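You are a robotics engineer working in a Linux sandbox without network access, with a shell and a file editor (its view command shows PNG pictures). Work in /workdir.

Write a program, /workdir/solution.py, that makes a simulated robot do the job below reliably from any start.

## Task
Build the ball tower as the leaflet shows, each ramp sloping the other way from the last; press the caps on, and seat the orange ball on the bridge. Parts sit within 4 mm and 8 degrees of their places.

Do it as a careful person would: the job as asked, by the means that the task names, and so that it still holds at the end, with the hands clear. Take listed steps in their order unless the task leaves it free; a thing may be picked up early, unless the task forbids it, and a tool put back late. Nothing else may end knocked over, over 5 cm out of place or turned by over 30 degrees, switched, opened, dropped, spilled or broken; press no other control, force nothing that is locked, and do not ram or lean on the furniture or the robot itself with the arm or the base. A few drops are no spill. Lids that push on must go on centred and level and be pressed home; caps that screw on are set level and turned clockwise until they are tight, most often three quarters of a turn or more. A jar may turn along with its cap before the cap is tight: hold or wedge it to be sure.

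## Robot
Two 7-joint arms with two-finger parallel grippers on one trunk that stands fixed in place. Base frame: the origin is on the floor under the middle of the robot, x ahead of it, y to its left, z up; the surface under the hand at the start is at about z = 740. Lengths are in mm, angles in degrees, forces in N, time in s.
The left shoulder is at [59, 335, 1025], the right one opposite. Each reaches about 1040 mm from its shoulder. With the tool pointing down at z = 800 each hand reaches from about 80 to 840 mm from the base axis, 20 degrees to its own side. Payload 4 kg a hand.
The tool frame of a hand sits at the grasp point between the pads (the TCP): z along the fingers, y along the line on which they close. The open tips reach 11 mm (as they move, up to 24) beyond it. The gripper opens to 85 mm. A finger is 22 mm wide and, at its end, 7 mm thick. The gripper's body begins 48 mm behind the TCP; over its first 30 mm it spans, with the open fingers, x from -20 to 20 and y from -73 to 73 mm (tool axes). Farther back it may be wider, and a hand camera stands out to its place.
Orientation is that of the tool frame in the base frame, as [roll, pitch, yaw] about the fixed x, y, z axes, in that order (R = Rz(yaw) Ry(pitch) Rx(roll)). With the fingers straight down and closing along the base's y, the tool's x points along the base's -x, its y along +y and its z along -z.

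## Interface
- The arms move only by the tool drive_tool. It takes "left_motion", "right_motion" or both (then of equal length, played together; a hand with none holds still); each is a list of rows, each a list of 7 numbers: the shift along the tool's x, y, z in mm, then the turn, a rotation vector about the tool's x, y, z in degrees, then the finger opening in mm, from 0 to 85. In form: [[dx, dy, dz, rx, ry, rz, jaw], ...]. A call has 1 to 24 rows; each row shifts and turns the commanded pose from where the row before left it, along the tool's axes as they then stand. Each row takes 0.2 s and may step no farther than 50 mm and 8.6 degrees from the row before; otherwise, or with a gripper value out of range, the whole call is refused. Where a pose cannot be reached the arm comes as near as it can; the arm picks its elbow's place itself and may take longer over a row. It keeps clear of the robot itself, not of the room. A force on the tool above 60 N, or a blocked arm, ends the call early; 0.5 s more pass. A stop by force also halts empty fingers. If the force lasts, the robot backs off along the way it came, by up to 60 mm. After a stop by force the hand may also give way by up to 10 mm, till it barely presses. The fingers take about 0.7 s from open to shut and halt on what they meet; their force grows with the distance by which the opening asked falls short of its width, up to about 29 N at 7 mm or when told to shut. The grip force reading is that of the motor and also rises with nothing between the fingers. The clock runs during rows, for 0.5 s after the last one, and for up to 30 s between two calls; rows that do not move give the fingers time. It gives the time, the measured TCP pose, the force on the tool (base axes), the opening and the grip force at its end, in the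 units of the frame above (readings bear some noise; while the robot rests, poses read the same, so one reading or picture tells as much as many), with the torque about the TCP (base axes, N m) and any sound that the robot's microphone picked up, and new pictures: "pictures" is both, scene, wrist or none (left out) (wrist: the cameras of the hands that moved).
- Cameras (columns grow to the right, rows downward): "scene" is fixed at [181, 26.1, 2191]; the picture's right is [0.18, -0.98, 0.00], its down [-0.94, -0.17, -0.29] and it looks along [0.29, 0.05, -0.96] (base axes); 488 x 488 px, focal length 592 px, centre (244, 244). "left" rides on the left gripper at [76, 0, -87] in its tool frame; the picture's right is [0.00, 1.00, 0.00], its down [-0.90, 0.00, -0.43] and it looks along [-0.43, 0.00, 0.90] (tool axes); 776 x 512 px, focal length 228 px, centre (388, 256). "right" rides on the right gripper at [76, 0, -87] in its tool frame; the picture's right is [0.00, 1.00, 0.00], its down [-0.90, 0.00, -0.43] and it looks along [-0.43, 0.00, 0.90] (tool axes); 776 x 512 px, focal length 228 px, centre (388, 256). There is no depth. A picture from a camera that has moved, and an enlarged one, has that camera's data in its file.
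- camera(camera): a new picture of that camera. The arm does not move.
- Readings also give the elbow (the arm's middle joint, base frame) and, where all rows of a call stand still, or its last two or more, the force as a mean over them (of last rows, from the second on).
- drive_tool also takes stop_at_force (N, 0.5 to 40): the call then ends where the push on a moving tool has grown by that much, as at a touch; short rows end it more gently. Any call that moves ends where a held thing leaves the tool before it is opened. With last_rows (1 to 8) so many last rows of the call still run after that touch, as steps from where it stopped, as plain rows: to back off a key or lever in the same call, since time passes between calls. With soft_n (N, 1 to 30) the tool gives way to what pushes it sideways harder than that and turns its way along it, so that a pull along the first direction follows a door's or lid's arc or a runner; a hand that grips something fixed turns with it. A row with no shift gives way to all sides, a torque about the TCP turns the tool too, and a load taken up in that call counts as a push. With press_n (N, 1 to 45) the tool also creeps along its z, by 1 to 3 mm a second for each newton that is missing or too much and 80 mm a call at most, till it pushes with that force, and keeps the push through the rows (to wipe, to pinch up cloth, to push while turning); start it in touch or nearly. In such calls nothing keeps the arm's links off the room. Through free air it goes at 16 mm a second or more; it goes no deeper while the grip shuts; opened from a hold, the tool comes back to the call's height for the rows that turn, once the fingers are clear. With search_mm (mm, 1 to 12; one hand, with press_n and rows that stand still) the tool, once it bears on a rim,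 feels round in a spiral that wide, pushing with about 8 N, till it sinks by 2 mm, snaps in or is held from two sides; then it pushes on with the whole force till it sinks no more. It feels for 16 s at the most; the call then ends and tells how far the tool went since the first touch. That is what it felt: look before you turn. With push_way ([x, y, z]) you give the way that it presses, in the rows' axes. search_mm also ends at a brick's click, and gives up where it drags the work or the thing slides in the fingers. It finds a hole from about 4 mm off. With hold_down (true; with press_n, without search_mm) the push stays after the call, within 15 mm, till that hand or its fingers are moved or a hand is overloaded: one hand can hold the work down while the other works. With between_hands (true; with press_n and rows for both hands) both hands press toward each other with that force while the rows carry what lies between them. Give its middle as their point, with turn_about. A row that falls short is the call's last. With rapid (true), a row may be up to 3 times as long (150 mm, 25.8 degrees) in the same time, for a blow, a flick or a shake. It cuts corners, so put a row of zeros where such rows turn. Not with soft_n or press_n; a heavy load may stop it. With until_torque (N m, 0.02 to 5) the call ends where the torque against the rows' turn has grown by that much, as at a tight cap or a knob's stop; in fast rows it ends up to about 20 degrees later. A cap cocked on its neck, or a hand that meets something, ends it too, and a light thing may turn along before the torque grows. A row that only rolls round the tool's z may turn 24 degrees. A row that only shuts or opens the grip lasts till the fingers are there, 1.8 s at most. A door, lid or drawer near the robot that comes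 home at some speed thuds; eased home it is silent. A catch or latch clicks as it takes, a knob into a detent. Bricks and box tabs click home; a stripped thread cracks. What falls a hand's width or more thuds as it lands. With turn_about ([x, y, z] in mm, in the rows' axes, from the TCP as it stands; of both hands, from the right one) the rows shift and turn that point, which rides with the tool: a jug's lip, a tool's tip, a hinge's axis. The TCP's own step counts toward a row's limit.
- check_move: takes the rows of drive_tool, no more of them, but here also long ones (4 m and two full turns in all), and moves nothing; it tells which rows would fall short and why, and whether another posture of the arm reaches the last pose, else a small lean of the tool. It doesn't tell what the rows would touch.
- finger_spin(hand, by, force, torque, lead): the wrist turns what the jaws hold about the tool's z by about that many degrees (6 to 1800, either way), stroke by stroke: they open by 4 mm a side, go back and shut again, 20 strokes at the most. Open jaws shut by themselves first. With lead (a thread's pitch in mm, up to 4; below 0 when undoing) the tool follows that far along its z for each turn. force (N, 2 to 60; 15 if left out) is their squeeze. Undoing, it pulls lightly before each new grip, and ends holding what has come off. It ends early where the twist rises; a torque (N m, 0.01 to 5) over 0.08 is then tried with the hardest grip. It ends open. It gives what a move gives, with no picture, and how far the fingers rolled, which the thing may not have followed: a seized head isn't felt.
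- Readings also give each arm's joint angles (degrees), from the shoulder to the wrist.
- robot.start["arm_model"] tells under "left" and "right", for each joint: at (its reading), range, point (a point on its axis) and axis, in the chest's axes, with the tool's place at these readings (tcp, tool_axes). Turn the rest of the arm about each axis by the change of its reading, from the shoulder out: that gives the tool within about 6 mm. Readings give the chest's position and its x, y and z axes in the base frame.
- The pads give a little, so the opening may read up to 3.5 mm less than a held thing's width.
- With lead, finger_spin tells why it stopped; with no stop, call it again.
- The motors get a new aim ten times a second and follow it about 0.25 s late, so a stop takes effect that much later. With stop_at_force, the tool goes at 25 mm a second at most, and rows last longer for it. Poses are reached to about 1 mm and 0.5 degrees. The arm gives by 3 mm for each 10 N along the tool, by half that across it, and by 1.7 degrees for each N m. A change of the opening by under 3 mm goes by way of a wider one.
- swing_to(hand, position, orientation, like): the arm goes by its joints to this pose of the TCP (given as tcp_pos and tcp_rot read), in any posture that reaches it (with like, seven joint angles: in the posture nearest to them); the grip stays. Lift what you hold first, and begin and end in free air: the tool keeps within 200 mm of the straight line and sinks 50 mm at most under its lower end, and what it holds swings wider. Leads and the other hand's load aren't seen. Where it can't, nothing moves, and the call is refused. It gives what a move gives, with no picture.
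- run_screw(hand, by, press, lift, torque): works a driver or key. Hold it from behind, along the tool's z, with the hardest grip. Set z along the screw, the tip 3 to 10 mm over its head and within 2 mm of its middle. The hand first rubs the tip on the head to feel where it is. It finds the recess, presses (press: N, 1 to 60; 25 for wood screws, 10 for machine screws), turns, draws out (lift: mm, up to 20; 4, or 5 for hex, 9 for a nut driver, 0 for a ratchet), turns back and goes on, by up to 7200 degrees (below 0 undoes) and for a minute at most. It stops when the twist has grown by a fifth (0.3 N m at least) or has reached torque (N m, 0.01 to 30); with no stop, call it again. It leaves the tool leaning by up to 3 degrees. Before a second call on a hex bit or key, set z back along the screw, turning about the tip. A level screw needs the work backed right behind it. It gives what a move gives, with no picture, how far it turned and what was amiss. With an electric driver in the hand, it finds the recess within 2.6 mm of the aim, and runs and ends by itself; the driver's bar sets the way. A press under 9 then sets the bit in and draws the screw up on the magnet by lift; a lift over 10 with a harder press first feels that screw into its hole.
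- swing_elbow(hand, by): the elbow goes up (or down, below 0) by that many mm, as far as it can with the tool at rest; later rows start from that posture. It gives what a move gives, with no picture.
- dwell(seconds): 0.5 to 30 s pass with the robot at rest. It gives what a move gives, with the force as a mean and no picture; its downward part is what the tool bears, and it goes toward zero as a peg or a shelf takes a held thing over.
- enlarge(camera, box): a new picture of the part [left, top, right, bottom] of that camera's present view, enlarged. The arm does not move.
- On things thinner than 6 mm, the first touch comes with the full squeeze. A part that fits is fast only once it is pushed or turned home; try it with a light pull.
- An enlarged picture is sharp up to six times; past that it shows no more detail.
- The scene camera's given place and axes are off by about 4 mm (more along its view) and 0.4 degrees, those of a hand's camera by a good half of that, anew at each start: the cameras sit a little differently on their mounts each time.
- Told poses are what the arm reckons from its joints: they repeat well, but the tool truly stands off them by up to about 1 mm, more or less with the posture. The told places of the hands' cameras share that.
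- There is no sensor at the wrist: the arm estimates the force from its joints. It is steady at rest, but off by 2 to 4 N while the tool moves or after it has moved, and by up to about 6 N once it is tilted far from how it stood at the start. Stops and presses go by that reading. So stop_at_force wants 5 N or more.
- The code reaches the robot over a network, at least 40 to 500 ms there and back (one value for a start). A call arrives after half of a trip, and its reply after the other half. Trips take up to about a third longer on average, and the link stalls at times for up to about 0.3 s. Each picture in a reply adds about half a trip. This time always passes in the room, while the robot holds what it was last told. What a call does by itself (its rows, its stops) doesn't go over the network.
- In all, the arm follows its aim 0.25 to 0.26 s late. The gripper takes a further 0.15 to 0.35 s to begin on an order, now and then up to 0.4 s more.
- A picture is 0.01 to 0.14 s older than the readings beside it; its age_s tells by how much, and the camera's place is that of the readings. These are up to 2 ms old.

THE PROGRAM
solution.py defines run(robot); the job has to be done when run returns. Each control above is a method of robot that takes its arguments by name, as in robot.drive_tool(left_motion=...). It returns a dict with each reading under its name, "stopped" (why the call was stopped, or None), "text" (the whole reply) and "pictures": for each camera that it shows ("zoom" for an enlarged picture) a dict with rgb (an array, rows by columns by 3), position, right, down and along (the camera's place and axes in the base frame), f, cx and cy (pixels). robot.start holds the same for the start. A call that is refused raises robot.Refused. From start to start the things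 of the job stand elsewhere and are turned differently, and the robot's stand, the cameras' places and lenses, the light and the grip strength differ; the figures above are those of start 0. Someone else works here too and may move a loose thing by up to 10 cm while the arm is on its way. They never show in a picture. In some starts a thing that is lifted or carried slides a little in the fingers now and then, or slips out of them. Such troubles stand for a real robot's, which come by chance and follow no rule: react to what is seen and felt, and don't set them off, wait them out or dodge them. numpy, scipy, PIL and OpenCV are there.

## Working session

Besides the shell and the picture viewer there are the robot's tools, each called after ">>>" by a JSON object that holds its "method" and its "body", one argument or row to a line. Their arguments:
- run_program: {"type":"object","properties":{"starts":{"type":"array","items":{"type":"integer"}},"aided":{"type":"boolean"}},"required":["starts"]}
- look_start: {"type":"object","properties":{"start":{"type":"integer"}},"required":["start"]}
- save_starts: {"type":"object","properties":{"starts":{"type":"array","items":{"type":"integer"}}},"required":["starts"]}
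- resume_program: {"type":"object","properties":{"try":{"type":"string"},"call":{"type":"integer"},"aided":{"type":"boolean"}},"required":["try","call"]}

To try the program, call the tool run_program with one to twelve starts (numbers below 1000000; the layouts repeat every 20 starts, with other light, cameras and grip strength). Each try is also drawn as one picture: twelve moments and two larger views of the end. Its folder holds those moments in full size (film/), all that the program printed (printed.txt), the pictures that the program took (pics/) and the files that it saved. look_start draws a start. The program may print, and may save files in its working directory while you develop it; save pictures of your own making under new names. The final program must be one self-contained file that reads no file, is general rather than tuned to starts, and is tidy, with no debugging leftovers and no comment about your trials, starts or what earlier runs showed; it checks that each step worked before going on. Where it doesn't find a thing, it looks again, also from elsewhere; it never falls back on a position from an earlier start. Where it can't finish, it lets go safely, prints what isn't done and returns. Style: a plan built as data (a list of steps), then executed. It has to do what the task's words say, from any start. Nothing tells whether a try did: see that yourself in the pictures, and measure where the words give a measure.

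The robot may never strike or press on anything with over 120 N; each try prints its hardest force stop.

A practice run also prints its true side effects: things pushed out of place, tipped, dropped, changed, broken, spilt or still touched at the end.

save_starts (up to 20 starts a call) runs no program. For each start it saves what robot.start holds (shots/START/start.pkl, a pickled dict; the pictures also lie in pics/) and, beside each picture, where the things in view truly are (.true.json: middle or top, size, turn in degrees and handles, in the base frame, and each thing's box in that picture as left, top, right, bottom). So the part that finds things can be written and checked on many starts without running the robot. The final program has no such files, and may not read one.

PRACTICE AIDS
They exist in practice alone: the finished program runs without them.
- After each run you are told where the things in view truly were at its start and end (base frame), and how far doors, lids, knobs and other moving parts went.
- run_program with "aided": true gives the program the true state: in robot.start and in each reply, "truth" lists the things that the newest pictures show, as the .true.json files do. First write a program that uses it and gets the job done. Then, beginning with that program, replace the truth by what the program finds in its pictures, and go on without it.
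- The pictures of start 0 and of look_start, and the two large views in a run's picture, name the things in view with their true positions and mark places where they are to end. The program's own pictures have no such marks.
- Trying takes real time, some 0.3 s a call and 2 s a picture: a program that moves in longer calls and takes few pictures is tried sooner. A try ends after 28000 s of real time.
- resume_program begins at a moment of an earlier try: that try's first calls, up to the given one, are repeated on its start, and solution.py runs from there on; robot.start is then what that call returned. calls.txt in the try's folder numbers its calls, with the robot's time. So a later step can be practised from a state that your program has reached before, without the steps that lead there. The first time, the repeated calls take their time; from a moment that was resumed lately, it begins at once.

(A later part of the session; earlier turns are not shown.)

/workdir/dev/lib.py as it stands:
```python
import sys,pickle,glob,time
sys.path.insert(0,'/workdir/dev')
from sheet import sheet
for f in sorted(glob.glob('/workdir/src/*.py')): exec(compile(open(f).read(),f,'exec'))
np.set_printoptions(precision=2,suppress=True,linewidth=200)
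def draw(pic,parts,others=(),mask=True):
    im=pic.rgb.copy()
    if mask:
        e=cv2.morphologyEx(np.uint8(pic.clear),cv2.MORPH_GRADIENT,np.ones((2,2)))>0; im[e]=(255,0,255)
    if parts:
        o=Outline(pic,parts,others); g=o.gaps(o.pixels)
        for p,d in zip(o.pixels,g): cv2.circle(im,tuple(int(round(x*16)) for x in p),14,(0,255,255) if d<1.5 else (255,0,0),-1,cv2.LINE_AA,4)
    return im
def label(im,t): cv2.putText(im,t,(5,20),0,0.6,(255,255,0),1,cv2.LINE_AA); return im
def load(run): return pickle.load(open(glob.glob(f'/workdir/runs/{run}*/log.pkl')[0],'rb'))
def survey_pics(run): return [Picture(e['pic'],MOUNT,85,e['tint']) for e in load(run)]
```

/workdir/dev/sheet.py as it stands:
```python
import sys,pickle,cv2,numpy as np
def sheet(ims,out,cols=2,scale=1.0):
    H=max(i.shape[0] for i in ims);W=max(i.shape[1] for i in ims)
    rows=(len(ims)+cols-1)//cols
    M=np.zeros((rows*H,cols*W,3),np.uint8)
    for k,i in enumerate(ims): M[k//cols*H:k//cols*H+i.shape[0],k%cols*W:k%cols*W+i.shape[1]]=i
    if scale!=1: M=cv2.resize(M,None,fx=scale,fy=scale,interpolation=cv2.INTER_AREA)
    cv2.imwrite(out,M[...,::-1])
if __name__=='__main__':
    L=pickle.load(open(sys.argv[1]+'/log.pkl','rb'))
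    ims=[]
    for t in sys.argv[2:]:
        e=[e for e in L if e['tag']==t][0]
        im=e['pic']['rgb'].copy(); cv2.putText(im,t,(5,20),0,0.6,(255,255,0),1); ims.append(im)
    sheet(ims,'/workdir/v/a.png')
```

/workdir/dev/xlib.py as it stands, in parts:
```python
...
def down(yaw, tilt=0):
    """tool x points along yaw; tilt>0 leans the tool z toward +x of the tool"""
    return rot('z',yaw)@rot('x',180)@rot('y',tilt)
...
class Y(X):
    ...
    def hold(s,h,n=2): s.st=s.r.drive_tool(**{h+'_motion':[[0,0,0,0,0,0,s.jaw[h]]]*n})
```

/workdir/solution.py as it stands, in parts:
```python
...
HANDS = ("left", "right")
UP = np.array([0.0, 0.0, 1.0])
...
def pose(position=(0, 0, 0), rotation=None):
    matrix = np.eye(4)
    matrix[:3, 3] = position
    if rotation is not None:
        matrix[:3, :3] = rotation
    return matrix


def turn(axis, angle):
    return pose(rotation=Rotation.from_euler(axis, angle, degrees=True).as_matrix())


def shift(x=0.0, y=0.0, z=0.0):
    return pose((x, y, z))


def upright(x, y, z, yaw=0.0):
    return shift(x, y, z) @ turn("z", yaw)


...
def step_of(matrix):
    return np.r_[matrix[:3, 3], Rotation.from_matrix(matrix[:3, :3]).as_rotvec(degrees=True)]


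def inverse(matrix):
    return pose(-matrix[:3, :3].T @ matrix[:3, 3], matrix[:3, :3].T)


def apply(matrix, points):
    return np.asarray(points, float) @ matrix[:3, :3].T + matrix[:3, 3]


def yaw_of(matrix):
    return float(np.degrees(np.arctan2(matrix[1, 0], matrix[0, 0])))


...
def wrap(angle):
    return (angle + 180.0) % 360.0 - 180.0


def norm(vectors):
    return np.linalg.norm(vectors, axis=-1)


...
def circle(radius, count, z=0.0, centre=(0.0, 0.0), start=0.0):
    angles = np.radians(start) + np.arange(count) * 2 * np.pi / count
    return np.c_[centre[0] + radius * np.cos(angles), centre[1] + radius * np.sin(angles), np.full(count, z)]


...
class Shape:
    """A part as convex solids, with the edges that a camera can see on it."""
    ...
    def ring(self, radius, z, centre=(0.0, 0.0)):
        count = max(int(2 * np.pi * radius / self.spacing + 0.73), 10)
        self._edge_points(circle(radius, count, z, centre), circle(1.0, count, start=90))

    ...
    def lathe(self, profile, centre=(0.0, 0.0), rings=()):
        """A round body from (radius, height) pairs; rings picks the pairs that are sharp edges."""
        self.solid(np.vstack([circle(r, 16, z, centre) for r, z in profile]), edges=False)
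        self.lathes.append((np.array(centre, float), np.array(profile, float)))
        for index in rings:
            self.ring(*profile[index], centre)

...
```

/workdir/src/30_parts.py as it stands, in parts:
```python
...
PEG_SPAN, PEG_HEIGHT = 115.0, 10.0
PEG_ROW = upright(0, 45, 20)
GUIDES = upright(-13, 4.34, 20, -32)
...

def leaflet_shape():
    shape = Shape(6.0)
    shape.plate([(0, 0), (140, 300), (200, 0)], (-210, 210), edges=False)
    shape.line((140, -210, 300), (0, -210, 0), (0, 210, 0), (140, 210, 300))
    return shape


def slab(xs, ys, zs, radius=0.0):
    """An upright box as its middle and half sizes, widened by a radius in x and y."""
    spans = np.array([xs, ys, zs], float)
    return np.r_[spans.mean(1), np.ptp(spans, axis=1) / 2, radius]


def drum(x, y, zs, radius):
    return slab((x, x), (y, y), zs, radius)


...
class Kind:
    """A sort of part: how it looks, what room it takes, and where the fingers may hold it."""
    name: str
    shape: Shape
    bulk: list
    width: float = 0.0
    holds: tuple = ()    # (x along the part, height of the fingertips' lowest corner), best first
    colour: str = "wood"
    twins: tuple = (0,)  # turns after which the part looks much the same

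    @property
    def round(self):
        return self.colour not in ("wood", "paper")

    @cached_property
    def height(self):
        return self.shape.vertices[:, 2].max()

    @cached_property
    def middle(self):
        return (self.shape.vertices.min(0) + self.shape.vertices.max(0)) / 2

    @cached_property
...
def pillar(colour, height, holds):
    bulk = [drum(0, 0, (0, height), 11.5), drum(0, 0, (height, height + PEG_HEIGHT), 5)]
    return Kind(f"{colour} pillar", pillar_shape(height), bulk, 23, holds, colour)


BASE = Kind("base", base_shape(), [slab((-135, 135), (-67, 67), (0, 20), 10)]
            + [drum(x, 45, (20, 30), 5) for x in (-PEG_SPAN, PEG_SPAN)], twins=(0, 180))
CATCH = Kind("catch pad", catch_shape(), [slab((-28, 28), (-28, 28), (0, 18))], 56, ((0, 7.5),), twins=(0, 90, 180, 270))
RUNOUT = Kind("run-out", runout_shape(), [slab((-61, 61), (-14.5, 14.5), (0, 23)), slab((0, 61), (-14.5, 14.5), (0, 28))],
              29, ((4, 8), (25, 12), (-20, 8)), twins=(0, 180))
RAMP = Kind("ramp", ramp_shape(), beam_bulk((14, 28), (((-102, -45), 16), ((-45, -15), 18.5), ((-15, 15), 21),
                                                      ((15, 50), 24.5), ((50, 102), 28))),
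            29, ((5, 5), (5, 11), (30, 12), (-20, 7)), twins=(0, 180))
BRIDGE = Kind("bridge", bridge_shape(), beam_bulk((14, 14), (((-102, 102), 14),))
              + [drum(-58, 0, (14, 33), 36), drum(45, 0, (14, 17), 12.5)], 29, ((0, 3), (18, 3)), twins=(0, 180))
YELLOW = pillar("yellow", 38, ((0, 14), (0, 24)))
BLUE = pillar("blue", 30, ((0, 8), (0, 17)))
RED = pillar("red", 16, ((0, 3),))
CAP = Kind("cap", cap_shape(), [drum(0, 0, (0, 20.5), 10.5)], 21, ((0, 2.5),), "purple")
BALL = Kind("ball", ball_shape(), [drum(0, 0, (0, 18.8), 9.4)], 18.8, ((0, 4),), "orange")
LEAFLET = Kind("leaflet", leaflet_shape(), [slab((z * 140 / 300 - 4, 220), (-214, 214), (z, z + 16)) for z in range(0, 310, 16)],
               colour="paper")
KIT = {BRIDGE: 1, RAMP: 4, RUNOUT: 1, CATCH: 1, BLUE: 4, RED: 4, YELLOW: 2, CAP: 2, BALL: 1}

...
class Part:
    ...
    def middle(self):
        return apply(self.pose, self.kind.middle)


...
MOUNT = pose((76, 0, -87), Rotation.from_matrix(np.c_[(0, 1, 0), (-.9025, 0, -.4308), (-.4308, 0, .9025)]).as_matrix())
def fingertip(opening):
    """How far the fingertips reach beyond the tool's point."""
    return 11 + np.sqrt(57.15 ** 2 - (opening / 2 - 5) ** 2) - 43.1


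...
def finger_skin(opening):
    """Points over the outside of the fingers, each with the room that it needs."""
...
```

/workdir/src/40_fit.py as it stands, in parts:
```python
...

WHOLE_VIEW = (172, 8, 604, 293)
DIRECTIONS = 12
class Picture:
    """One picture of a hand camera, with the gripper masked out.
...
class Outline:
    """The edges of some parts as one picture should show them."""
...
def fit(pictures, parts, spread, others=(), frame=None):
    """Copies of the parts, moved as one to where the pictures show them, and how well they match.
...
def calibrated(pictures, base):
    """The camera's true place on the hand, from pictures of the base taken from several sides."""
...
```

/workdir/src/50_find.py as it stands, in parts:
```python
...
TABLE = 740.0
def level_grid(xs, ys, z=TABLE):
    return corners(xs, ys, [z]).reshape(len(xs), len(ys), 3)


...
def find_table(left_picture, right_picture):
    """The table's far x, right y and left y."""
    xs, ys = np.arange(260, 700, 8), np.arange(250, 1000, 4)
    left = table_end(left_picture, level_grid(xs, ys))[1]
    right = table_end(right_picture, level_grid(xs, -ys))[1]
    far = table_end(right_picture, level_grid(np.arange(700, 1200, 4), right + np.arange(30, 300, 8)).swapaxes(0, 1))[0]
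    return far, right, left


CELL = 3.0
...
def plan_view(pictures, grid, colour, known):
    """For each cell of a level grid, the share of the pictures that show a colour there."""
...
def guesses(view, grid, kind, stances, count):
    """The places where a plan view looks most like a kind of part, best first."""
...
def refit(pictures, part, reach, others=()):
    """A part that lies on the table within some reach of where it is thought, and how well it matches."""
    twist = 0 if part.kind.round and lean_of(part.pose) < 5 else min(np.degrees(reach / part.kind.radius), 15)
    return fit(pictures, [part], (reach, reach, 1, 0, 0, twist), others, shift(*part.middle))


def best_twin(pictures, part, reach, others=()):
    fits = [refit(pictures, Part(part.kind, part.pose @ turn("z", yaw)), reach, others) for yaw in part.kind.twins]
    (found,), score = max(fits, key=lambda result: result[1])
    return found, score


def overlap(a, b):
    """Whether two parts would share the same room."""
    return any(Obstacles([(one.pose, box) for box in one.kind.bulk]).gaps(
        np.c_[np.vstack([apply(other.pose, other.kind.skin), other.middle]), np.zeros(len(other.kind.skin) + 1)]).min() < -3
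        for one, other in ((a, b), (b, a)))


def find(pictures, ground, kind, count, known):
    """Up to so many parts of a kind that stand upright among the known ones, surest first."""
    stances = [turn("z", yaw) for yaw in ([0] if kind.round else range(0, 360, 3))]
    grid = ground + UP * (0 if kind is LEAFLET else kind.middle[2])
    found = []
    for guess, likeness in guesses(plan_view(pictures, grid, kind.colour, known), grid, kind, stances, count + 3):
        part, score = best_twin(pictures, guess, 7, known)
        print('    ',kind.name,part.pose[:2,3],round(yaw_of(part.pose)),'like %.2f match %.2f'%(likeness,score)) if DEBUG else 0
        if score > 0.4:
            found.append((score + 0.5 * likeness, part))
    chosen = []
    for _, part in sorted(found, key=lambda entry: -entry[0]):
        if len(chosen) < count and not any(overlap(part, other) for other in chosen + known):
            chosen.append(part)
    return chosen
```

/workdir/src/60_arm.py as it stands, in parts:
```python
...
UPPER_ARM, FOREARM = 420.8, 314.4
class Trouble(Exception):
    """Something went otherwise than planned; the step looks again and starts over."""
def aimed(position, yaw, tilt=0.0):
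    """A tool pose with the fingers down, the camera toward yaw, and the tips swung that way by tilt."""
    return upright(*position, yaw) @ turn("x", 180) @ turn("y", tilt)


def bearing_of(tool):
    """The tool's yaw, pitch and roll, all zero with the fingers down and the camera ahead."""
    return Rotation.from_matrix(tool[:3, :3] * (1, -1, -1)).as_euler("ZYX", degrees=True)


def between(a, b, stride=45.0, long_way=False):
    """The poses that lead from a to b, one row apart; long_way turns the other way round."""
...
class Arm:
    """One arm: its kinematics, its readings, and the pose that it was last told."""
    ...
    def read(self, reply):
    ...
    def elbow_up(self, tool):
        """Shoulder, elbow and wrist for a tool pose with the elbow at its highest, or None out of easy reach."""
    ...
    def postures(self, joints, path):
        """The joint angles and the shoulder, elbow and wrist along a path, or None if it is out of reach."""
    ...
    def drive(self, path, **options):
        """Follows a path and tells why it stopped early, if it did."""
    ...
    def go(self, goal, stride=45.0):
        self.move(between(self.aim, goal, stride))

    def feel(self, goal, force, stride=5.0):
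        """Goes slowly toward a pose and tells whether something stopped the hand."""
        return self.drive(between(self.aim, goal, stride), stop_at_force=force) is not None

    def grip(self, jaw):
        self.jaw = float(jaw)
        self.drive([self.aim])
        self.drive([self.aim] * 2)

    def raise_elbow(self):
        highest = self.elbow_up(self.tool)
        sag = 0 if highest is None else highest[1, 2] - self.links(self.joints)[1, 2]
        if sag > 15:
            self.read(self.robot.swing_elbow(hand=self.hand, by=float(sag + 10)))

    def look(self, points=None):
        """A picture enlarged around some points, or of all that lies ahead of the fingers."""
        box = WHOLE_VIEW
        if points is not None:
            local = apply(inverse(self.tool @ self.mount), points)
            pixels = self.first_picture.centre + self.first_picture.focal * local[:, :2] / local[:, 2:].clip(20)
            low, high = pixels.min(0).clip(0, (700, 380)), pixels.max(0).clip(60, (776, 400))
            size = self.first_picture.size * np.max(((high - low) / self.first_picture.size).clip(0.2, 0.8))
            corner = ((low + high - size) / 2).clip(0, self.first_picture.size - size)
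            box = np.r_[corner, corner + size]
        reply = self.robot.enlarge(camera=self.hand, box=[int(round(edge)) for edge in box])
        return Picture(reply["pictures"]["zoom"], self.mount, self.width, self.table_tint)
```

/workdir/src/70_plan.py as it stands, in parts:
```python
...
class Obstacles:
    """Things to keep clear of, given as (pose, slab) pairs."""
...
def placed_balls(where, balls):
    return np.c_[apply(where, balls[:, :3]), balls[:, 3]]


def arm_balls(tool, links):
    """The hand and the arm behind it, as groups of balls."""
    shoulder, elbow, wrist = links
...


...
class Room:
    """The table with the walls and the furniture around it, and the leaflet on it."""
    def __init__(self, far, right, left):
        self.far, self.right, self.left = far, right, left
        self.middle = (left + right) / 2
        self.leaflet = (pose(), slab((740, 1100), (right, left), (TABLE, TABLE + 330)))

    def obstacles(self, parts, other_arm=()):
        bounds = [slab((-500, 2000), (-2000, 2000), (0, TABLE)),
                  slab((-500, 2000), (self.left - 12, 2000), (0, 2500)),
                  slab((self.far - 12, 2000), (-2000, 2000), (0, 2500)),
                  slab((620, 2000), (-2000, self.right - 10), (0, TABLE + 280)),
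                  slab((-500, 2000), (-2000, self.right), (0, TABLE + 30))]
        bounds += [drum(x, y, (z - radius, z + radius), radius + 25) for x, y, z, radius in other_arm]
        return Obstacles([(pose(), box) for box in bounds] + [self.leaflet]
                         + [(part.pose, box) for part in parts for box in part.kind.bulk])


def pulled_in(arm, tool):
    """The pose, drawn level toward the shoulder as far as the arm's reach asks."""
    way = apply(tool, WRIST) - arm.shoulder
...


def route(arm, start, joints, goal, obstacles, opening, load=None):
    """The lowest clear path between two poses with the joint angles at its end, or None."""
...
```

```bash
cd /workdir; python3 - <<'E'
s=open('src/30_parts.py').read()
s=s.replace('''    twins: tuple = (0,)  # turns after which the part looks much the same

    @property
    def round(self):
        return self.colour not in ("wood", "paper")

''','''    twins: tuple = (0,)  # turns after which the part looks much the same
    round: bool = False

''')
s=s.replace('bulk, 23, holds, colour)','bulk, 23, holds, colour, round=True)').replace('"purple")','"purple", round=True)').replace('"orange")','"orange", round=True)')
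s=s.replace('''def leaflet_shape''','''def ring_shape():
    shape = Shape(1.5)
    shape.lathe([(12.5, 0), (12.5, 3)], rings=(1,))
    shape.ring(6.6, 3)
    return shape


def leaflet_shape''')
s=s.replace('LEAFLET = Kind','RING = Kind("loose ring", ring_shape(), [drum(0, 0, (0, 3), 12.5)], round=True)\nLEAFLET = Kind')
s=s.replace('BALL: 1}','BALL: 1, RING: 1}')
open('src/30_parts.py','w').write(s)

s=open('src/70_plan.py').read()
s=s.replace('''        self.leaflet = (pose(), slab((740, 1100), (right, left), (TABLE, TABLE + 330)))
''','''        self.ground = level_grid(np.arange(210, far - 15, CELL), np.arange(right + 15, left - 15, CELL))
        self.leaflet = None
''')
s=s.replace('''        return Obstacles([(pose(), box) for box in bounds] + [self.leaflet]
                         + [(part.pose, box) for part in parts for box in part.kind.bulk])''','''        if self.leaflet:
            parts = [*parts, self.leaflet]
        else:
            bounds.append(slab((740, 1100), (self.right, self.left), (TABLE, TABLE + 330)))
        return Obstacles([(pose(), box) for box in bounds] + [(part.pose, box) for part in parts for box in part.kind.bulk])''')
open('src/70_plan.py','w').write(s)

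s=open('src/50_find.py').read()
s=s[:s.index('def find(pictures')]+'''def find(pictures, ground, kind, count, known):
    """Up to so many parts of a kind that stand upright among the known ones, surest first."""
    stances = [turn("z", yaw) for yaw in ([0] if kind.round else range(0, 360, 3))]
    grid = ground + UP * (0 if kind is LEAFLET else kind.middle[2])
    found = []
    for guess, likeness in guesses(plan_view(pictures, grid, kind.colour, known), grid, kind, stances, count + 3):
        if len([entry for entry in found if entry[0] > 0.9 + 0.5 * likeness]) >= count:
            break
        part, score = best_twin(pictures, guess, 7, known)
        trace('  find',kind.name,part.pose[:2,3],round(yaw_of(part.pose)),'like %.2f match %.2f'%(likeness,score))
        if score > 0.45:
            found.append((score + 0.5 * likeness, part))
    chosen = []
    for _, part in sorted(found, key=lambda entry: -entry[0]):
        if len(chosen) < count and not any(overlap(part, other) for other in chosen + known):
            chosen.append(part)
    return chosen
'''
s=s.replace("    return far, right, left\n","    return far, right, left\n",1)
open('src/50_find.py','w').write(s)
E
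cat > src/75_grasp.py <<'E'
# ---------------------------------------------------------------- choosing a grasp

TILTS = (0, 15, 30, 45, -15)
LIFT = 50.0


@dataclass
class Move:
    """How an arm takes a part and how it sets it down."""
    cost: float
    arm: Arm
    part: Part
    grasp: np.ndarray  # the tool's pose in the part's frame
    spin: np.ndarray   # how a round part is turned on its seat
    opening: float
    release: float


def pinch(kind, floor, tilt):
    """The tool's pose for pinching a part's upright axis, with the fingertips' lowest corner at a height."""
    sine, cosine = np.sin(np.radians(tilt)), np.cos(np.radians(tilt))
    corner, tip = np.copysign(11, tilt), fingertip(kind.width)
    ahead = corner * (cosine - 1 + abs(tilt) / 45) - tip * sine
    return aimed((ahead, 0, floor + corner * sine + tip * cosine), 0, tilt)


def raised(tool, height):
    return shift(z=height) @ tool


def overlook(tool, height=LIFT):
    """A pose above and behind a grasp, from which the camera sees what the fingers would hold."""
    yaw, pitch, _ = bearing_of(tool)
    return shift(*apply(turn("z", yaw), (-20 + 0.6 * min(pitch, 0), 0, height))) @ tool


def seat_view(arm, tool, kind):
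    """A pose near a seat from which the camera sees both the part in the fingers and its seat."""
    if kind.round:
        return overlook(tool, 28)
    aside = tool[:3, 1] * np.sign(tool[:3, 1] @ (arm.shoulder - tool[:3, 3]))
    return shift(*38 * aside + 28 * UP) @ tool


def strain(arm, tool):
    """How awkward a pose of the tool is for an arm; infinite out of its easy reach."""
    links = arm.elbow_up(tool)
    if links is None or tool[2, 2] > -0.5:
        return np.inf
    shoulder, elbow, wrist = links
    bend = np.degrees(np.arccos(np.clip(tool[:3, 2] @ (wrist - elbow) / FOREARM, -1, 1)))
    twist = wrap(bearing_of(tool)[0] - np.degrees(np.arctan2(*(wrist - shoulder)[1::-1])))
    excess = np.array([(norm(wrist - shoulder) - 650) / 45, (35 - bend) / 12, (bend - 92) / 10, abs(twist) / 110])
    return float(np.sum(excess.clip(0) ** 2))


def station(arm, tool, width, obstacles):
    """The cost of lowering the open fingers to a pose, and the opening that suits it."""
    poses = [tool, raised(tool, 15), raised(tool, LIFT), overlook(tool)]
    cost = max(strain(arm, poses[0]), strain(arm, poses[2]), strain(arm, poses[3]))
    if cost > 6:
        return np.inf, width
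    hand = np.min([obstacles.gaps(*arm_balls(at, arm.elbow_up(at))) for at in poses])
    if hand < 3:
        return np.inf, width
    choices = []
    for opening in np.rint(width + np.array([16, 9, 5])):
        gaps = np.min([obstacles.gaps(placed_balls(at, finger_skin(opening))) for at in poses], axis=0)
        choices.append((np.sum((6 - gaps).clip(0) ** 2) / 9 if gaps.min() > -1 else np.inf, opening))
        if np.sort(gaps)[1] > 6:
            break
    tightness, opening = min(choices)
    return cost + tightness + (max(15 - hand, 0) / 6) ** 2, opening


def grasps(kind):
    """Each way to hold a part with its cost, as the list of the poses that differ only by a turn about the part."""
    for (rank, (x, floor)), tilt in itertools.product(enumerate(kind.holds), TILTS):
        yaws = range(0, 360, 15) if kind.round else (0, 180)
        yield rank + abs(tilt) / 15 + (tilt < 0), [upright(x, 0, 0, yaw) @ pinch(kind, floor, tilt) for yaw in yaws]


def moves(arm, parts, seat, obstacles, obstacles_at_seat):
    """The ways for an arm to bring one of some parts of a kind to a seat."""
    def stations(where, poses, surroundings):
        costs = [(*station(arm, where @ grasp, kind.width, surroundings), index) for index, grasp in enumerate(poses)]
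        return sorted(entry for entry in costs if entry[0] < np.inf)[:4]

    kind = parts[0].kind
    for cost, poses in grasps(kind):
        ends = stations(seat, poses, obstacles_at_seat)
        for part in parts if ends else ():
            for (first, opening, i), (last, release, j) in itertools.product(stations(part.pose, poses, obstacles), ends):
                if kind.round or i == j:
                    way = norm(step_of(inverse(part.pose @ poses[i]) @ seat @ poses[j])[3:])
                    yield Move(cost + first + last + way / 200, arm, part, poses[i], poses[j] @ inverse(poses[i]),
                               opening, release)


E
cat > src/80_steps.py <<'E'
# ---------------------------------------------------------------- the plan

@dataclass(eq=False)
class Step:
    """One part to be set on the tower, with its seat given on the base."""
    number: int  # on the leaflet
    kind: Kind
    seat: np.ndarray
    on: tuple = ()               # the steps whose parts show where the seat truly is
    swerve: tuple = (0, 0, 0)    # keeps the part off a neighbour on its way down
    press: float = 0.0


def leaflet_steps():
    """The leaflet's steps. Each ramp has its tall end over the low end of the one above."""
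    def on_peg(end, height):
        return PEG_ROW @ shift(end * PEG_SPAN, 0, height)

    base = Step(1, BASE, pose())
    steps = [base, Step(2, CATCH, GUIDES @ shift(60.1), (base,)),
             Step(2, RUNOUT, GUIDES @ upright(-29.95, 0, 0, 180), (base,), swerve=(1.3, 0, 0))]
    beam = base
    pillars = [Step(3, YELLOW, on_peg(end, 0), (base,)) for end in (-1, 1)]
    for level, tall_end in enumerate((1, -1, 1, -1)):
        height = 38 + 44 * level
        beam = Step(4 + 2 * level, RAMP, PEG_ROW @ upright(0, 0, height, 90 - 90 * tall_end), (beam, *pillars))
        steps += [*pillars, beam]
        pillars = [Step(5 + 2 * level, BLUE, on_peg(-tall_end, height + 14), (beam,)),
                   Step(5 + 2 * level, RED, on_peg(tall_end, height + 28), (beam,))]
    bridge = Step(12, BRIDGE, PEG_ROW @ shift(z=214), (beam, *pillars))
    caps = [Step(13, CAP, on_peg(end, 228), (bridge,), press=20) for end in (-1, 1)]
    return [*steps, *pillars, bridge, *caps, Step(14, BALL, bridge.seat @ shift(45, 0, 14.3), (bridge,))]


PLAN = leaflet_steps()


E
cat > src/90_build.py <<'E'
# ---------------------------------------------------------------- building

SURE = 0.6


class Builder:
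    """Knows what lies where, and carries out the steps."""

    def __init__(self, robot):
        self.arms = [Arm(robot, hand) for hand in HANDS]
        self.room = Room(*find_table(*(arm.first_picture for arm in self.arms)))
        self.base = None
        self.loose = []
        self.done = []

    def standing(self, steps):
        return [Part(step.kind, self.base.pose @ step.seat) for step in steps]

    def things(self, but=None):
        return [part for part in self.standing(self.done) + self.loose if part is not but]

    def home(self, arm):
        return aimed((370, min(self.room.left - 125, 480) if arm.side > 0 else -480, 1110), 0)

    def other(self, arm):
        return self.arms[arm is self.arms[0]]

    def obstacles(self, arm, parts):
        """What an arm has to keep clear of once the other one is at home."""
        other = self.other(arm)
        return self.room.obstacles(parts, np.vstack(arm_balls(self.home(other), other.elbow_up(self.home(other)))))

    # ------------------------------------------------------------ getting about

    def travel(self, arm, goal, carried=None):
        """Takes the hand to a pose by a clear way."""
        other = self.other(arm)
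        obstacles = self.room.obstacles(self.things(), np.vstack(arm_balls(other.tool, other.links(other.joints))))
        found = route(arm, arm.aim, arm.joints, goal, obstacles, carried.kind.width if carried else arm.jaw, carried)
        if not found:
            raise Trouble(f"the {arm.hand} arm finds no clear way")
        arm.move(found[0])

    def park(self, arm):
        if norm(step_of(inverse(arm.aim) @ self.home(arm))) > 5:
            self.travel(arm, self.home(arm))
            arm.raise_elbow()

    def pictures_from(self, arm, poses, box=WHOLE_VIEW):
        """Pictures from those of the poses that the arm can get to."""
        self.park(self.other(arm))
        arm.jaw, pictures = 85.0, []
        for tool in poses:
            try:
                self.travel(arm, pulled_in(arm, tool))
            except Trouble as trouble:
                trace('skip view', trouble)
                continue
            arm.raise_elbow()
            pictures.append(arm.look(box))
        return pictures

    # ------------------------------------------------------------ looking around

    def overview(self, arm):
        poses = [aimed((580, self.room.middle + arm.side * y, 1100), -90 * arm.side) for y in (426, 246, 56)]
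        return self.pictures_from(arm, poses, WIDE_VIEW)

    def calibrate(self, arm):
        heading = np.degrees(np.arctan2(*(self.base.middle - arm.shoulder)[1::-1]))
        above = self.base.middle + 115 * UP
        poses = [aimed(above, heading + arm.side * yaw, tilt) @ shift(-30)
                 for yaw, tilt in ((-110, 0), (-40, 20), (40, 20), (110, 0))]
        pictures = self.pictures_from(arm, poses)
        arm.mount, self.base.pose, error = calibrated(pictures, self.base)
        trace('calib', arm.hand, len(pictures), step_of(inverse(MOUNT) @ arm.mount), self.base.pose[:3, 3], yaw_of(self.base.pose), error)

    def get_to_know(self):
        """Finds the leaflet and the base, calibrates the cameras on the base and then finds the parts."""
        self.park(self.arms[1])
        views = {arm: self.overview(arm) for arm in self.arms}
        pictures = sum(views.values(), [])
        self.room.leaflet, = find(pictures, self.room.ground, LEAFLET, 1, [])
        self.base, = find(pictures, self.room.ground, BASE, 1, [self.room.leaflet])
        self.done = PLAN[:1]
        for arm in self.arms[::-1]:
            self.calibrate(arm)
            for picture in views[arm]:
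                picture.camera = picture.tool @ arm.mount
        self.room.leaflet = refit(pictures, self.room.leaflet, 8)[0][0]
        self.take_stock(pictures)

    def take_stock(self, pictures):
        self.loose = []
        for kind, count in KIT.items():
            count -= sum(step.kind is kind for step in self.done)
            if count:
                self.loose += find(pictures, self.room.ground, kind, count, self.things() + [self.room.leaflet])

    def look_again(self):
        self.take_stock(sum((self.overview(arm) for arm in self.arms), []))

    # ------------------------------------------------------------ moving a part

    def choose(self, parts, seat):
        """The easiest way to bring one of the parts to a seat."""
        options = []
        for arm in self.arms:
            options += moves(arm, parts, seat, self.obstacles(arm, self.things()), self.obstacles(arm, self.things()))
        for move in sorted(options, key=lambda move: move.cost)[:25]:
            if self.is_feasible(move, seat):
                return move
        return None

    def is_feasible(self, move, seat):
        arm, kind = move.arm, move.part.kind
        start, end = move.part.pose @ move.grasp, seat @ move.spin @ move.grasp
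        there = route(arm, arm.aim, arm.joints, overlook(start), self.obstacles(arm, self.things()), move.opening)
        lifted = there and arm.postures(there[1], [raised(start, LIFT), start, raised(start, LIFT)])
        across = lifted and route(arm, raised(start, LIFT), lifted[-1][0], seat_view(arm, end, kind),
                                  self.obstacles(arm, self.things(but=move.part)), kind.width,
                                  Part(kind, inverse(move.grasp)))
        return bool(across and arm.postures(across[1], [raised(end, 15), end, raised(end, LIFT), overlook(end)]))

    def pick(self, move):
        """Looks closely at the part, takes it and lifts it; gives the part as it sits in the fingers."""
        arm, part = move.arm, move.part
        self.park(self.other(arm))
        arm.jaw = float(move.opening)
        self.travel(arm, overlook(part.pose @ move.grasp))
        picture = arm.look(arm.box_around(apply(part.pose, part.kind.skin), 25))
        (seen,), score = refit([picture], part, 8, self.things(but=part))
        trace('pick', part.kind.name, seen.pose[:3, 3] - part.pose[:3, 3], 'match %.2f' % score, picture=picture, parts=[seen])
        if score < SURE:
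            raise Trouble(f"the {part.kind.name} is not where it was")
        part.pose = seen.pose
        tool = part.pose @ move.grasp
        arm.go(raised(tool, LIFT))
        if arm.feel(tool, 8):
            raise Trouble(f"the fingers met something on the way down to the {part.kind.name}")
        arm.grip(0)
        trace('width', arm.width)
        if not -4.5 < arm.width - part.kind.width < 2:
            raise Trouble(f"the fingers missed the {part.kind.name}")
        self.loose.remove(part)
        held = Part(part.kind, inverse(arm.tool) @ part.pose)
        arm.go(raised(tool, LIFT), 20)
        return held

    def set_down(self, move, held, step):
        """Measures the part in the fingers and its seat, and lowers it until it sits."""
        arm, kind = move.arm, held.kind
        seat = self.base.pose @ step.seat @ move.spin
        for _ in range(3):
            self.travel(arm, seat_view(arm, seat @ inverse(held.pose), kind), held)
            in_hand = Part(kind, arm.tool @ held.pose)
            around = np.vstack([apply(where, kind.skin) for where in (in_hand.pose, seat)])
            picture = arm.look(arm.box_around(around, 30))
            grip_frame = picture.tool @ shift(z=15)
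            (in_hand,), sure_of_part = fit([picture], [in_hand], (5, 0.7, 5, 0.4, 5, 0.5), (), grip_frame)
            supports = self.standing(step.on)
            others = self.standing([done for done in self.done if done not in step.on]) + [in_hand]
            seen, sure_of_seat = fit([picture], supports, (4, 4, 1, 0, 0, 1.2), others, seat)
            trace('held', step_of(inverse(grip_frame) @ in_hand.pose @ inverse(picture.tool @ held.pose) @ grip_frame), '%.2f' % sure_of_part,
                  'seat', step_of(inverse(seat) @ seen[0].pose @ inverse(supports[0].pose) @ seat), '%.2f' % sure_of_seat,
                  picture=picture, parts=[in_hand] + seen)
            held.pose = inverse(picture.tool) @ in_hand.pose
            found = seen[0].pose @ inverse(supports[0].pose) @ seat
            tool = found @ inverse(held.pose)
            swerved = shift(*found[:3, :3] @ step.swerve) @ tool
            arm.go(raised(swerved, 28))
            arm.go(raised(swerved, 14), 10)
            stopped = arm.drive(between(arm.aim, raised(swerved, 6), 3) + between(raised(tool, 6), raised(tool, -1.5), 3),
                                stop_at_force=8)
            height = arm.tool[2, 3] - tool[2, 3]
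            trace('down', stopped, step_of(inverse(tool) @ arm.tool), arm.force)
            if height < 2.5:
                return found
            arm.go(raised(tool, 28), 10)
        raise Trouble(f"the {kind.name} does not go onto its seat")

    def let_go(self, move, seat):
        arm = move.arm
        tool = arm.aim
        arm.grip(move.release)
        arm.move(between(tool, raised(tool, LIFT), 15) + between(raised(tool, LIFT), overlook(tool)))
        placed = Part(move.part.kind, seat)
        picture = arm.look(arm.box_around(apply(seat, placed.kind.skin), 25))
        (seen,), score = fit([picture], [placed], (3, 3, 5, 2, 2, 2), self.things())
        trace('placed', step_of(inverse(seat) @ seen.pose), '%.2f' % score, picture=picture, parts=[seen])

    def carry_out(self, step):
        parts = [part for part in self.loose if part.kind is step.kind]
        move = parts and self.choose(parts, self.base.pose @ step.seat)
        if not move:
            raise Trouble(f"no {step.kind.name} is within reach")
        trace('STEP', step.number, step.kind.name, move.arm.hand, move.part.pose[:2, 3], 'cost %.1f' % move.cost,
              bearing_of(move.part.pose @ move.grasp), bearing_of(self.base.pose @ step.seat @ move.spin @ move.grasp), move.opening, move.release)
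        held = self.pick(move)
        self.let_go(move, self.set_down(move, held, step))
        self.done.append(step)


def run(robot):
    builder = Builder(robot)
    builder.get_to_know()
    for step in PLAN[1:]:
        builder.carry_out(step)
    for arm in builder.arms:
        builder.park(arm)
E
python3 - <<'E'
s=open('/workdir/src/60_arm.py').read()
i=s.index('    def look(self')
s=s[:i]+'''    def box_around(self, points, margin):
        """The part of the camera's view that holds some points and a margin of pixels."""
        local = apply(inverse(self.tool @ self.mount), points)
        whole = self.first_picture
        pixels = whole.centre + whole.focal * local[:, :2] / local[:, 2:].clip(20)
        low, high = (pixels.min(0) - margin).clip(0, (700, 380)), (pixels.max(0) + margin).clip(60, (776, 400))
        size = whole.size * np.max(((high - low) / whole.size).clip(0.2, 0.8))
        corner = ((low + high - size) / 2).clip(0, whole.size - size)
        return np.r_[corner, corner + size]

    def look(self, box):
        reply = self.robot.enlarge(camera=self.hand, box=[int(round(edge)) for edge in box])
        return Picture(reply["pictures"]["zoom"], self.mount, self.width, self.table_tint)


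'''
open('/workdir/src/60_arm.py','w').write(s)
s=open('/workdir/src/40_fit.py').read()
s=s.replace('WHOLE_VIEW = (172, 8, 604, 293)','WHOLE_VIEW, WIDE_VIEW = (172, 8, 604, 293), (150, 8, 626, 322)')
open('/workdir/src/40_fit.py','w').write(s)
s=open('/workdir/src/50_find.py').read()
open('/workdir/src/50_find.py','w').write(s.rstrip()+'\n\n\n')
E
cat > dev/trace.py <<'E'


import pickle, time as _time, traceback
np.set_printoptions(precision=1, suppress=True, linewidth=200)
_LOG, _T0, _N = [], _time.time(), [0, 0]
_OUT = open('trace.txt', 'w')
def trace(*words, picture=None, parts=()):
    tag = ''
    if picture is not None:
        _N[0] += 1; tag = '[p%d]' % _N[0]
        im = picture.rgb.copy()
        for part in parts:
            o = Outline(picture, [part], [p for p in parts if p is not part]); g = o.gaps(o.pixels)
            for p, d in zip(o.pixels, g): cv2.circle(im, tuple(int(round(x * 16)) for x in p), 14, (0, 255, 255) if d < 1.5 else (255, 0, 0), -1, cv2.LINE_AA, 4)
        cv2.imwrite('p%03d.jpg' % _N[0], im[..., ::-1])
    print('%4d c%d' % (_time.time() - _T0, _N[1]), *words, tag, file=_OUT, flush=True)
class _Spy:
    def __init__(self, robot): self.robot, self.start = robot, robot.start
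    def __getattr__(self, name):
        def call(**k):
            _N[1] += 1
            r = getattr(self.robot, name)(**k)
            if r.get('stopped') or 'sound' in r or 'hear' in r['text']: trace('  !', name, r.get('stopped'), r.get('sound'))
            if r.get('truth'): _LOG.append((_N[1], r['truth']))
            return r
        return call
_run = run
def run(robot):
    try: _run(_Spy(robot))
    except Exception: print(traceback.format_exc()[-900:]); trace(traceback.format_exc())
    pickle.dump(_LOG, open('truth.pkl', 'wb'))
E
cat > mk.sh <<'E'
cd /workdir; cat src/*.py dev/trace.py > solution.py
E
sed -i "s/^np.set_printoptions/trace=lambda *a,**k: print(*a) if globals().get('DEBUG') else None\nnp.set_printoptions/" dev/lib.py
cat > dev/t13.py <<'E'
exec(open('/workdir/dev/lib.py').read())
k=int(sys.argv[1])
class R: start=pickle.load(open(f'/workdir/shots/{k%20}/start.pkl','rb'))
B=Builder(R); P=survey_pics(f'012_start{k}')
B.room=Room(*load(f'012_start{k}')[0]['table'])
B.room.leaflet,=find(P,B.room.ground,LEAFLET,1,[]); B.base,=find(P,B.room.ground,BASE,1,[B.room.leaflet]); B.done=PLAN[:1]
t=time.time(); B.take_stock(P); print(time.time()-t,len(B.loose))
for a in B.arms:
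    path=between(a.aim,B.home(a)); r=route(a,a.aim,a.joints,B.home(a),B.room.obstacles([]),85); a.aim=B.home(a); a.joints=r[1]
for st in PLAN[1:]:
    t=time.time(); parts=[p for p in B.loose if p.kind is st.kind]; seat=B.base.pose@st.seat
    m=B.choose(parts,seat)
    if m: print(st.number,st.kind.name,m.arm.hand,m.part.pose[:2,3],'cost %.1f'%m.cost,bearing_of(m.part.pose@m.grasp),bearing_of(seat@m.spin@m.grasp),m.opening,m.release,'t %.1f'%(time.time()-t)); B.loose.remove(m.part)
    else: print(st.number,st.kind.name,'NONE',[p.pose[:2,3] for p in parts],'t %.1f'%(time.time()-t)); B.loose.remove(parts[0])
    B.done=B.done+[st]
E
python3 dev/t13.py 140
```

```text
9.108728170394897 21
2 catch pad right [419.33 193.74] cost 0.4 [97.96 -0.    0.  ] [58.04  0.    0.  ] 72.0 72.0 t 0.1
2 run-out left [684.93  92.44] cost 2.2 [-97.87  -0.     0.  ] [58.04  0.    0.  ] 45.0 45.0 t 0.3
3 yellow pillar left [437.23 -29.28] cost 0.5 [-60.   0.  -0.] [-74.96   0.    -0.  ] 39.0 39.0 t 3.1
3 yellow pillar right [ 730.67 -213.76] cost 0.9 [15. -0. -0.] [15.04  0.    0.  ] 39.0 39.0 t 2.0
4 ramp left [551.96 457.31] cost 1.3 [-88.65   0.    -0.  ] [-89.96  -0.    -0.  ] 45.0 45.0 t 1.1
5 blue pillar left [ 665.21 -139.96] cost 2.1 [-30. -15.   0.] [-29.96 -15.    -0.  ] 39.0 39.0 t 2.5
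5 red pillar left [378.26  13.16] cost 0.8 [-75.   0.  -0.] [-74.96   0.    -0.  ] 39.0 39.0 t 2.9
6 ramp left [419.88 429.01] cost 2.2 [56.28  0.    0.  ] [90.04  0.    0.  ] 45.0 45.0 t 0.8
7 blue pillar right [ 682.21 -215.64] cost 0.4 [15. -0. -0.] [15.04  0.    0.  ] 39.0 39.0 t 3.1
7 red pillar left [ 400.72 -153.88] cost 1.0 [-75.  -0.  -0.] [-74.96   0.    -0.  ] 39.0 39.0 t 1.6
8 ramp left [ 508.65 -182.69] cost 1.6 [-88.31  -0.     0.  ] [-89.96  -0.    -0.  ] 45.0 45.0 t 0.7
9 blue pillar right [ 755.92 -129.25] cost 2.5 [ 60. -30.  -0.] [ 45.04 -30.     0.  ] 39.0 39.0 t 1.4
9 red pillar right [703.4 -71.8] cost 1.5 [ 45. -15.  -0.] [ 45.04 -15.     0.  ] 39.0 39.0 t 1.6
10 ramp right [ 588.98 -213.6 ] cost 4.5 [-86.3 -30.    0. ] [ 90.04 -30.     0.  ] 45.0 45.0 t 0.4
11 blue pillar right [ 713.07 -358.55] cost 1.1 [ 15. -15.  -0.] [ 15.04 -15.     0.  ] 39.0 39.0 t 1.4
11 red pillar right [ 825.51 -243.32] cost 3.8 [ 45. -30.  -0.] [ 45.04 -30.     0.  ] 39.0 39.0 t 0.8
12 bridge left [653.47 466.43] cost 1.6 [-82.71   0.     0.  ] [-89.96  -0.    -0.  ] 45.0 45.0 t 0.2
13 cap left [756.54 346.24] cost 2.4 [-45. -15.   0.] [-74.96 -15.    -0.  ] 37.0 37.0 t 1.8
13 cap NONE [array([697.04, 190.14])] t 5.2
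14 ball left [747.14 241.85] cost 1.2 [-30. -15.   0.] [-29.96 -15.    -0.  ] 35.0 35.0 t 1.5
```

```bash
cd /workdir; sh mk.sh
```

```text
(no output)
```

>>> {"method": "run_program", "body": {
  "starts": [140],
  "aided": true
}}

```text
start 140: the program ran to its end; ended at 248 s after 123 calls; force stops 0; side effects: none; picture: runs/013_start140/film.png
truly, at the start (base frame, mm): tower base middle [557.0, 115.0, 755.0], turned -90.0 degrees; run-out middle [684.0, 91.0, 754.0], turned -98.0 degrees; catch pad middle [418.0, 192.0, 749.0], turned -82.0 degrees; yellow pillar middle [435.0, -31.0, 764.0], turned -87.0 degrees; yellow pillar middle [730.0, -214.0, 764.0], turned 157.0 degrees; tower ramp middle [418.0, 427.0, 759.0], turned 56.0 degrees; blue pillar middle [713.0, -360.0, 760.0], turned 102.0 degrees; red pillar middle [376.0, 11.0, 753.0], turned 123.0 degrees; tower ramp middle [507.0, -184.0, 759.0], turned -88.0 degrees; blue pillar middle [664.0, -141.0, 760.0], turned 32.0 degrees; red pillar middle [825.0, -244.0, 753.0], turned -25.0 degrees; tower ramp middle [550.0, 455.0, 759.0], turned -89.0 degrees; blue pillar middle [755.0, -130.0, 760.0], turned 99.0 degrees; red pillar middle [399.0, -156.0, 753.0], turned 159.0 degrees; tower ramp middle [588.0, -215.0, 759.0], turned -86.0 degrees; blue pillar middle [681.0, -217.0, 760.0], turned -69.0 degrees
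truly, at the end (base frame, mm): tower base middle [557.0, 115.0, 755.0], turned -90.0 degrees; run-out middle [577.0, 154.0, 774.0], turned 58.0 degrees; catch pad middle [530.0, 77.0, 769.0], turned -122.0 degrees; yellow pillar middle [602.0, 230.0, 784.0], turned -101.0 degrees; yellow pillar middle [603.0, 1.0, 784.0], turned 161.0 degrees; tower ramp middle [418.0, 427.0, 759.0], turned 56.0 degrees; blue pillar middle [713.0, -360.0, 760.0], turned 102.0 degrees; red pillar middle [376.0, 11.0, 753.0], turned 123.0 degrees; tower ramp middle [507.0, -184.0, 759.0], turned -88.0 degrees; blue pillar middle [664.0, -141.0, 760.0], turned 32.0 degrees; red pillar middle [825.0, -244.0, 753.0], turned -25.0 degrees; tower ramp middle [554.0, 386.0, 769.0], turned -89.0 degrees; blue pillar middle [755.0, -130.0, 760.0], turned 99.0 degrees; red pillar middle [399.0, -156.0, 753.0], turned 159.0 degrees; tower ramp middle [588.0, -215.0, 759.0], turned -86.0 degrees; blue pillar middle [681.0, -217.0, 760.0], turned -69.0 degrees
ost recent call last):
  File "solution.py", line 1476, in run
    try: _run(_Spy(robot))
         ~~~~^^^^^^^^^^^^^
  File "solution.py", line 1445, in run
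    builder.carry_out(step)
    ~~~~~~~~~~~~~~~~~^^^^^^
  File "solution.py", line 1437, in carry_out
    self.let_go(move, self.set_down(move, held, step))
                      ~~~~~~~~~~~~~^^^^^^^^^^^^^^^^^^
  File "solution.py", line 1392, in set_down
    self.travel(arm, seat_view(arm, seat @ inverse(held.pose), kind), held)
    ~~~~~~~~~~~^^^^^^^^^^^^^^^^^^^^^^^^^^^^^^^^^^^^^^^^^^^^^^^^^^^^^^^^^^^^
  File "solution.py", line 1279, in travel
    arm.move(found[0])
    ~~~~~~~~^^^^^^^^^^
  File "solution.py", line 951, in move
    raise Trouble(f"the {self.hand} arm stopped: {stopped}")
<run_path>.Trouble: the left arm stopped: stopped in row 8 (left hand): the held thing left the tool; the commanded pose is now the measured one
```

```bash
cd /workdir; grep -v find runs/013_start140/trace.txt | head -50; tail -5 runs/013_start140/calls.txt
cat > dev/ps.py <<'E'
import sys,glob,cv2
sys.path.insert(0,'/workdir/dev')
from sheet import sheet
d=glob.glob(f'/workdir/runs/{sys.argv[1]}*')[0]; ims=[]
for k in sys.argv[2:]:
    im=cv2.imread(f'{d}/p{int(k):03d}.jpg')[...,::-1].copy(); cv2.putText(im,'p'+k,(5,25),0,0.9,(255,255,0),2); ims.append(im)
n=len(ims); sheet(ims,'/workdir/v/a.png',cols=1 if n==1 else 2 if n<=4 else 3,scale=1 if n<=2 else .8 if n<=4 else .6)
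E
python3 dev/ps.py 013 1 2 3 4 5 6 7 8 9 10 11 12
```

```text
  52 c24 calib right 4 [-0.4  1.6 -1.3 -0.   0.1 -0.2] [557.6 115.8 739.9] -89.86638374320397 0.15428133205809444 
  79 c35 calib left 4 [ 1.7 -0.7 -0.2  0.2  0.2 -0.1] [556.1 115.1 740.1] -89.77451235613763 0.14146098696529397 
  88 c35 STEP 2 catch pad right [417.3 191.3] cost 0.4 [98. -0.  0.] [58.2 -0.   0. ] 72.0 72.0 
 101 c38 pick catch pad [ 0.9  1.3 -0.7] match 0.96 [p1]
 108 c42 width 56.1 
 115 c45 held [-0.   0.6  0.1 -0.1  0.1 -0.3] 0.97 seat [-1.5  0.8  0.1 -0.  -0.  -0.1] 0.84 [p2]
 120 c48 down None [ 0.7  0.6  0.5 -0.   0.1 -0.1] [-2.1 -0.7  3.3] 
 126 c52 placed [-0.2  0.5 -0.6 -0.1 -0.2  0.1] 0.98 [p3]
 126 c52 STEP 2 run-out left [683.1  91.4] cost 2.2 [-97.4  -0.    0. ] [58.2 -0.   0. ] 45.0 45.0 
 135 c55 pick run-out [-0.3 -0.4 -0.4] match 0.95 [p4]
 141 c59 width 28.9 
 150 c62 held [ 0.1 -0.1  0.7 -0.  -0.1 -0.2] 0.88 seat [ 0.3 -0.4  0.4  0.  -0.  -0. ] 0.94 [p5]
 156 c65 down None [ 0.   0.4  0.9  0.2 -0.1  0.2] [-0.3 -0.7  2.6] 
 161 c69 placed [ 0.  -0.3 -0.6  0.2  0.1 -0.1] 0.91 [p6]
 164 c69 STEP 3 yellow pillar left [436.1 -30.9] cost 0.5 [-60.   0.  -0.] [-74.8   0.    0. ] 39.0 39.0 
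 170 c71 pick yellow pillar [-1.5  0.4 -0.5] match 0.94 [p7]
 176 c75 width 22.8 
 185 c78 held [ 0.6 -0.3 -0.2  0.1 -0.9 -0. ] 0.93 seat [ 0.9  0.1  0.2  0.   0.  -0.1] 1.00 [p8]
 191 c81 down None [ 0.3 -0.2  0.3 -0.1  0.1 -0.1] [-1.5 -0.2  5.5] 
 197 c85 placed [-0.2  0.  -0.7  0.1  0.   0. ] 0.94 [p9]
 199 c85 STEP 3 yellow pillar right [ 730.3 -213.9] cost 1.0 [15.  0. -0.] [15.2 -0.   0. ] 39.0 39.0 
 206 c88 pick yellow pillar [ 0.4 -0.3 -0.2] match 0.86 [p10]
 213 c92 width 22.8 
 221 c95 held [-1.3 -0.3  3.7 -0.   0.6 -0. ] 0.85 seat [ 1.4  0.3 -0.2 -0.  -0.  -0.1] 0.87 [p11]
 228 c98   ! drive_tool stopped in row 6 (right hand): the force on the tool changed by as much as was asked; the commanded pose now lies on the row's line, as far along as the tool got None 
 228 c98 down stopped in row 6 (right hand): the force on the tool changed by as much as was asked; the commanded pose now lies on the row's line, as far along as the tool got [-1.  -0.2 -5.1 -0.2 -0.  -0.1] [-2.6  0.4  0.8] 
 233 c101 held [-0.2 -0.1  0.3 -0.1  0.1  0. ] 0.89 seat [ 1.4  0.3 -0.2 -0.   0.  -0.1] 0.93 [p12]
 239 c104   ! drive_tool stopped in row 6 (right hand): the force on the tool changed by as much as was asked; the commanded pose now lies on the row's line, as far along as the tool got None 
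 239 c104 down stopped in row 6 (right hand): the force on the tool changed by as much as was asked; the commanded pose now lies on the row's line, as far along as the tool got [-1.2 -0.1 -4.4  0.  -0.3 -0.1] [-3.1 -1.3  1. ] 
 245 c107 held [ 0.9  0.  -1.1  0.  -1.  -0. ] 0.87 seat [ 1.4  0.3 -0.  -0.   0.  -0.1] 0.90 [p13]
 251 c110 down None [-1.   0.   1.2 -0.1  0.1  0. ] [-3.3 -1.1  2.9] 
 256 c114 placed [ 0.1 -0.1 -2.  -0.1 -0.4  0. ] 0.96 [p14]
 257 c114 STEP 4 ramp left [549.2 454.8] cost 1.3 [-88.7   0.   -0. ] [-89.8   0.   -0. ] 45.0 45.0 
 266 c117 pick ramp [ 0.5  0.3 -0.2] match 0.95 [p15]
 273 c121 width 29.2 
 279 c123   ! drive_tool stopped in row 8 (left hand): the held thing left the tool; the commanded pose is now the measured one None 
 279 c123 Traceback (most recent call last):
  File "solution.py", line 1476, in run
    try: _run(_Spy(robot))
         ~~~~^^^^^^^^^^^^^
  File "solution.py", line 1445, in run
    builder.carry_out(step)
    ~~~~~~~~~~~~~~~~~^^^^^^
  File "solution.py", line 1437, in carry_out
    self.let_go(move, self.set_down(move, held, step))
                      ~~~~~~~~~~~~~^^^^^^^^^^^^^^^^^^
  File "solution.py", line 1392, in set_down
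    self.travel(arm, seat_view(arm, seat @ inverse(held.pose), kind), held)
    ~~~~~~~~~~~^^^^^^^^^^^^^^^^^^^^^^^^^^^^^^^^^^^^^^^^^^^^^^^^^^^^^^^^^^^^
  File "solution.py", line 1279, in travel
119 241.6 s drive_tool
120 243.2 s drive_tool
121 244.4 s drive_tool
122 246.0 s drive_tool
123 248.3 s drive_tool
```

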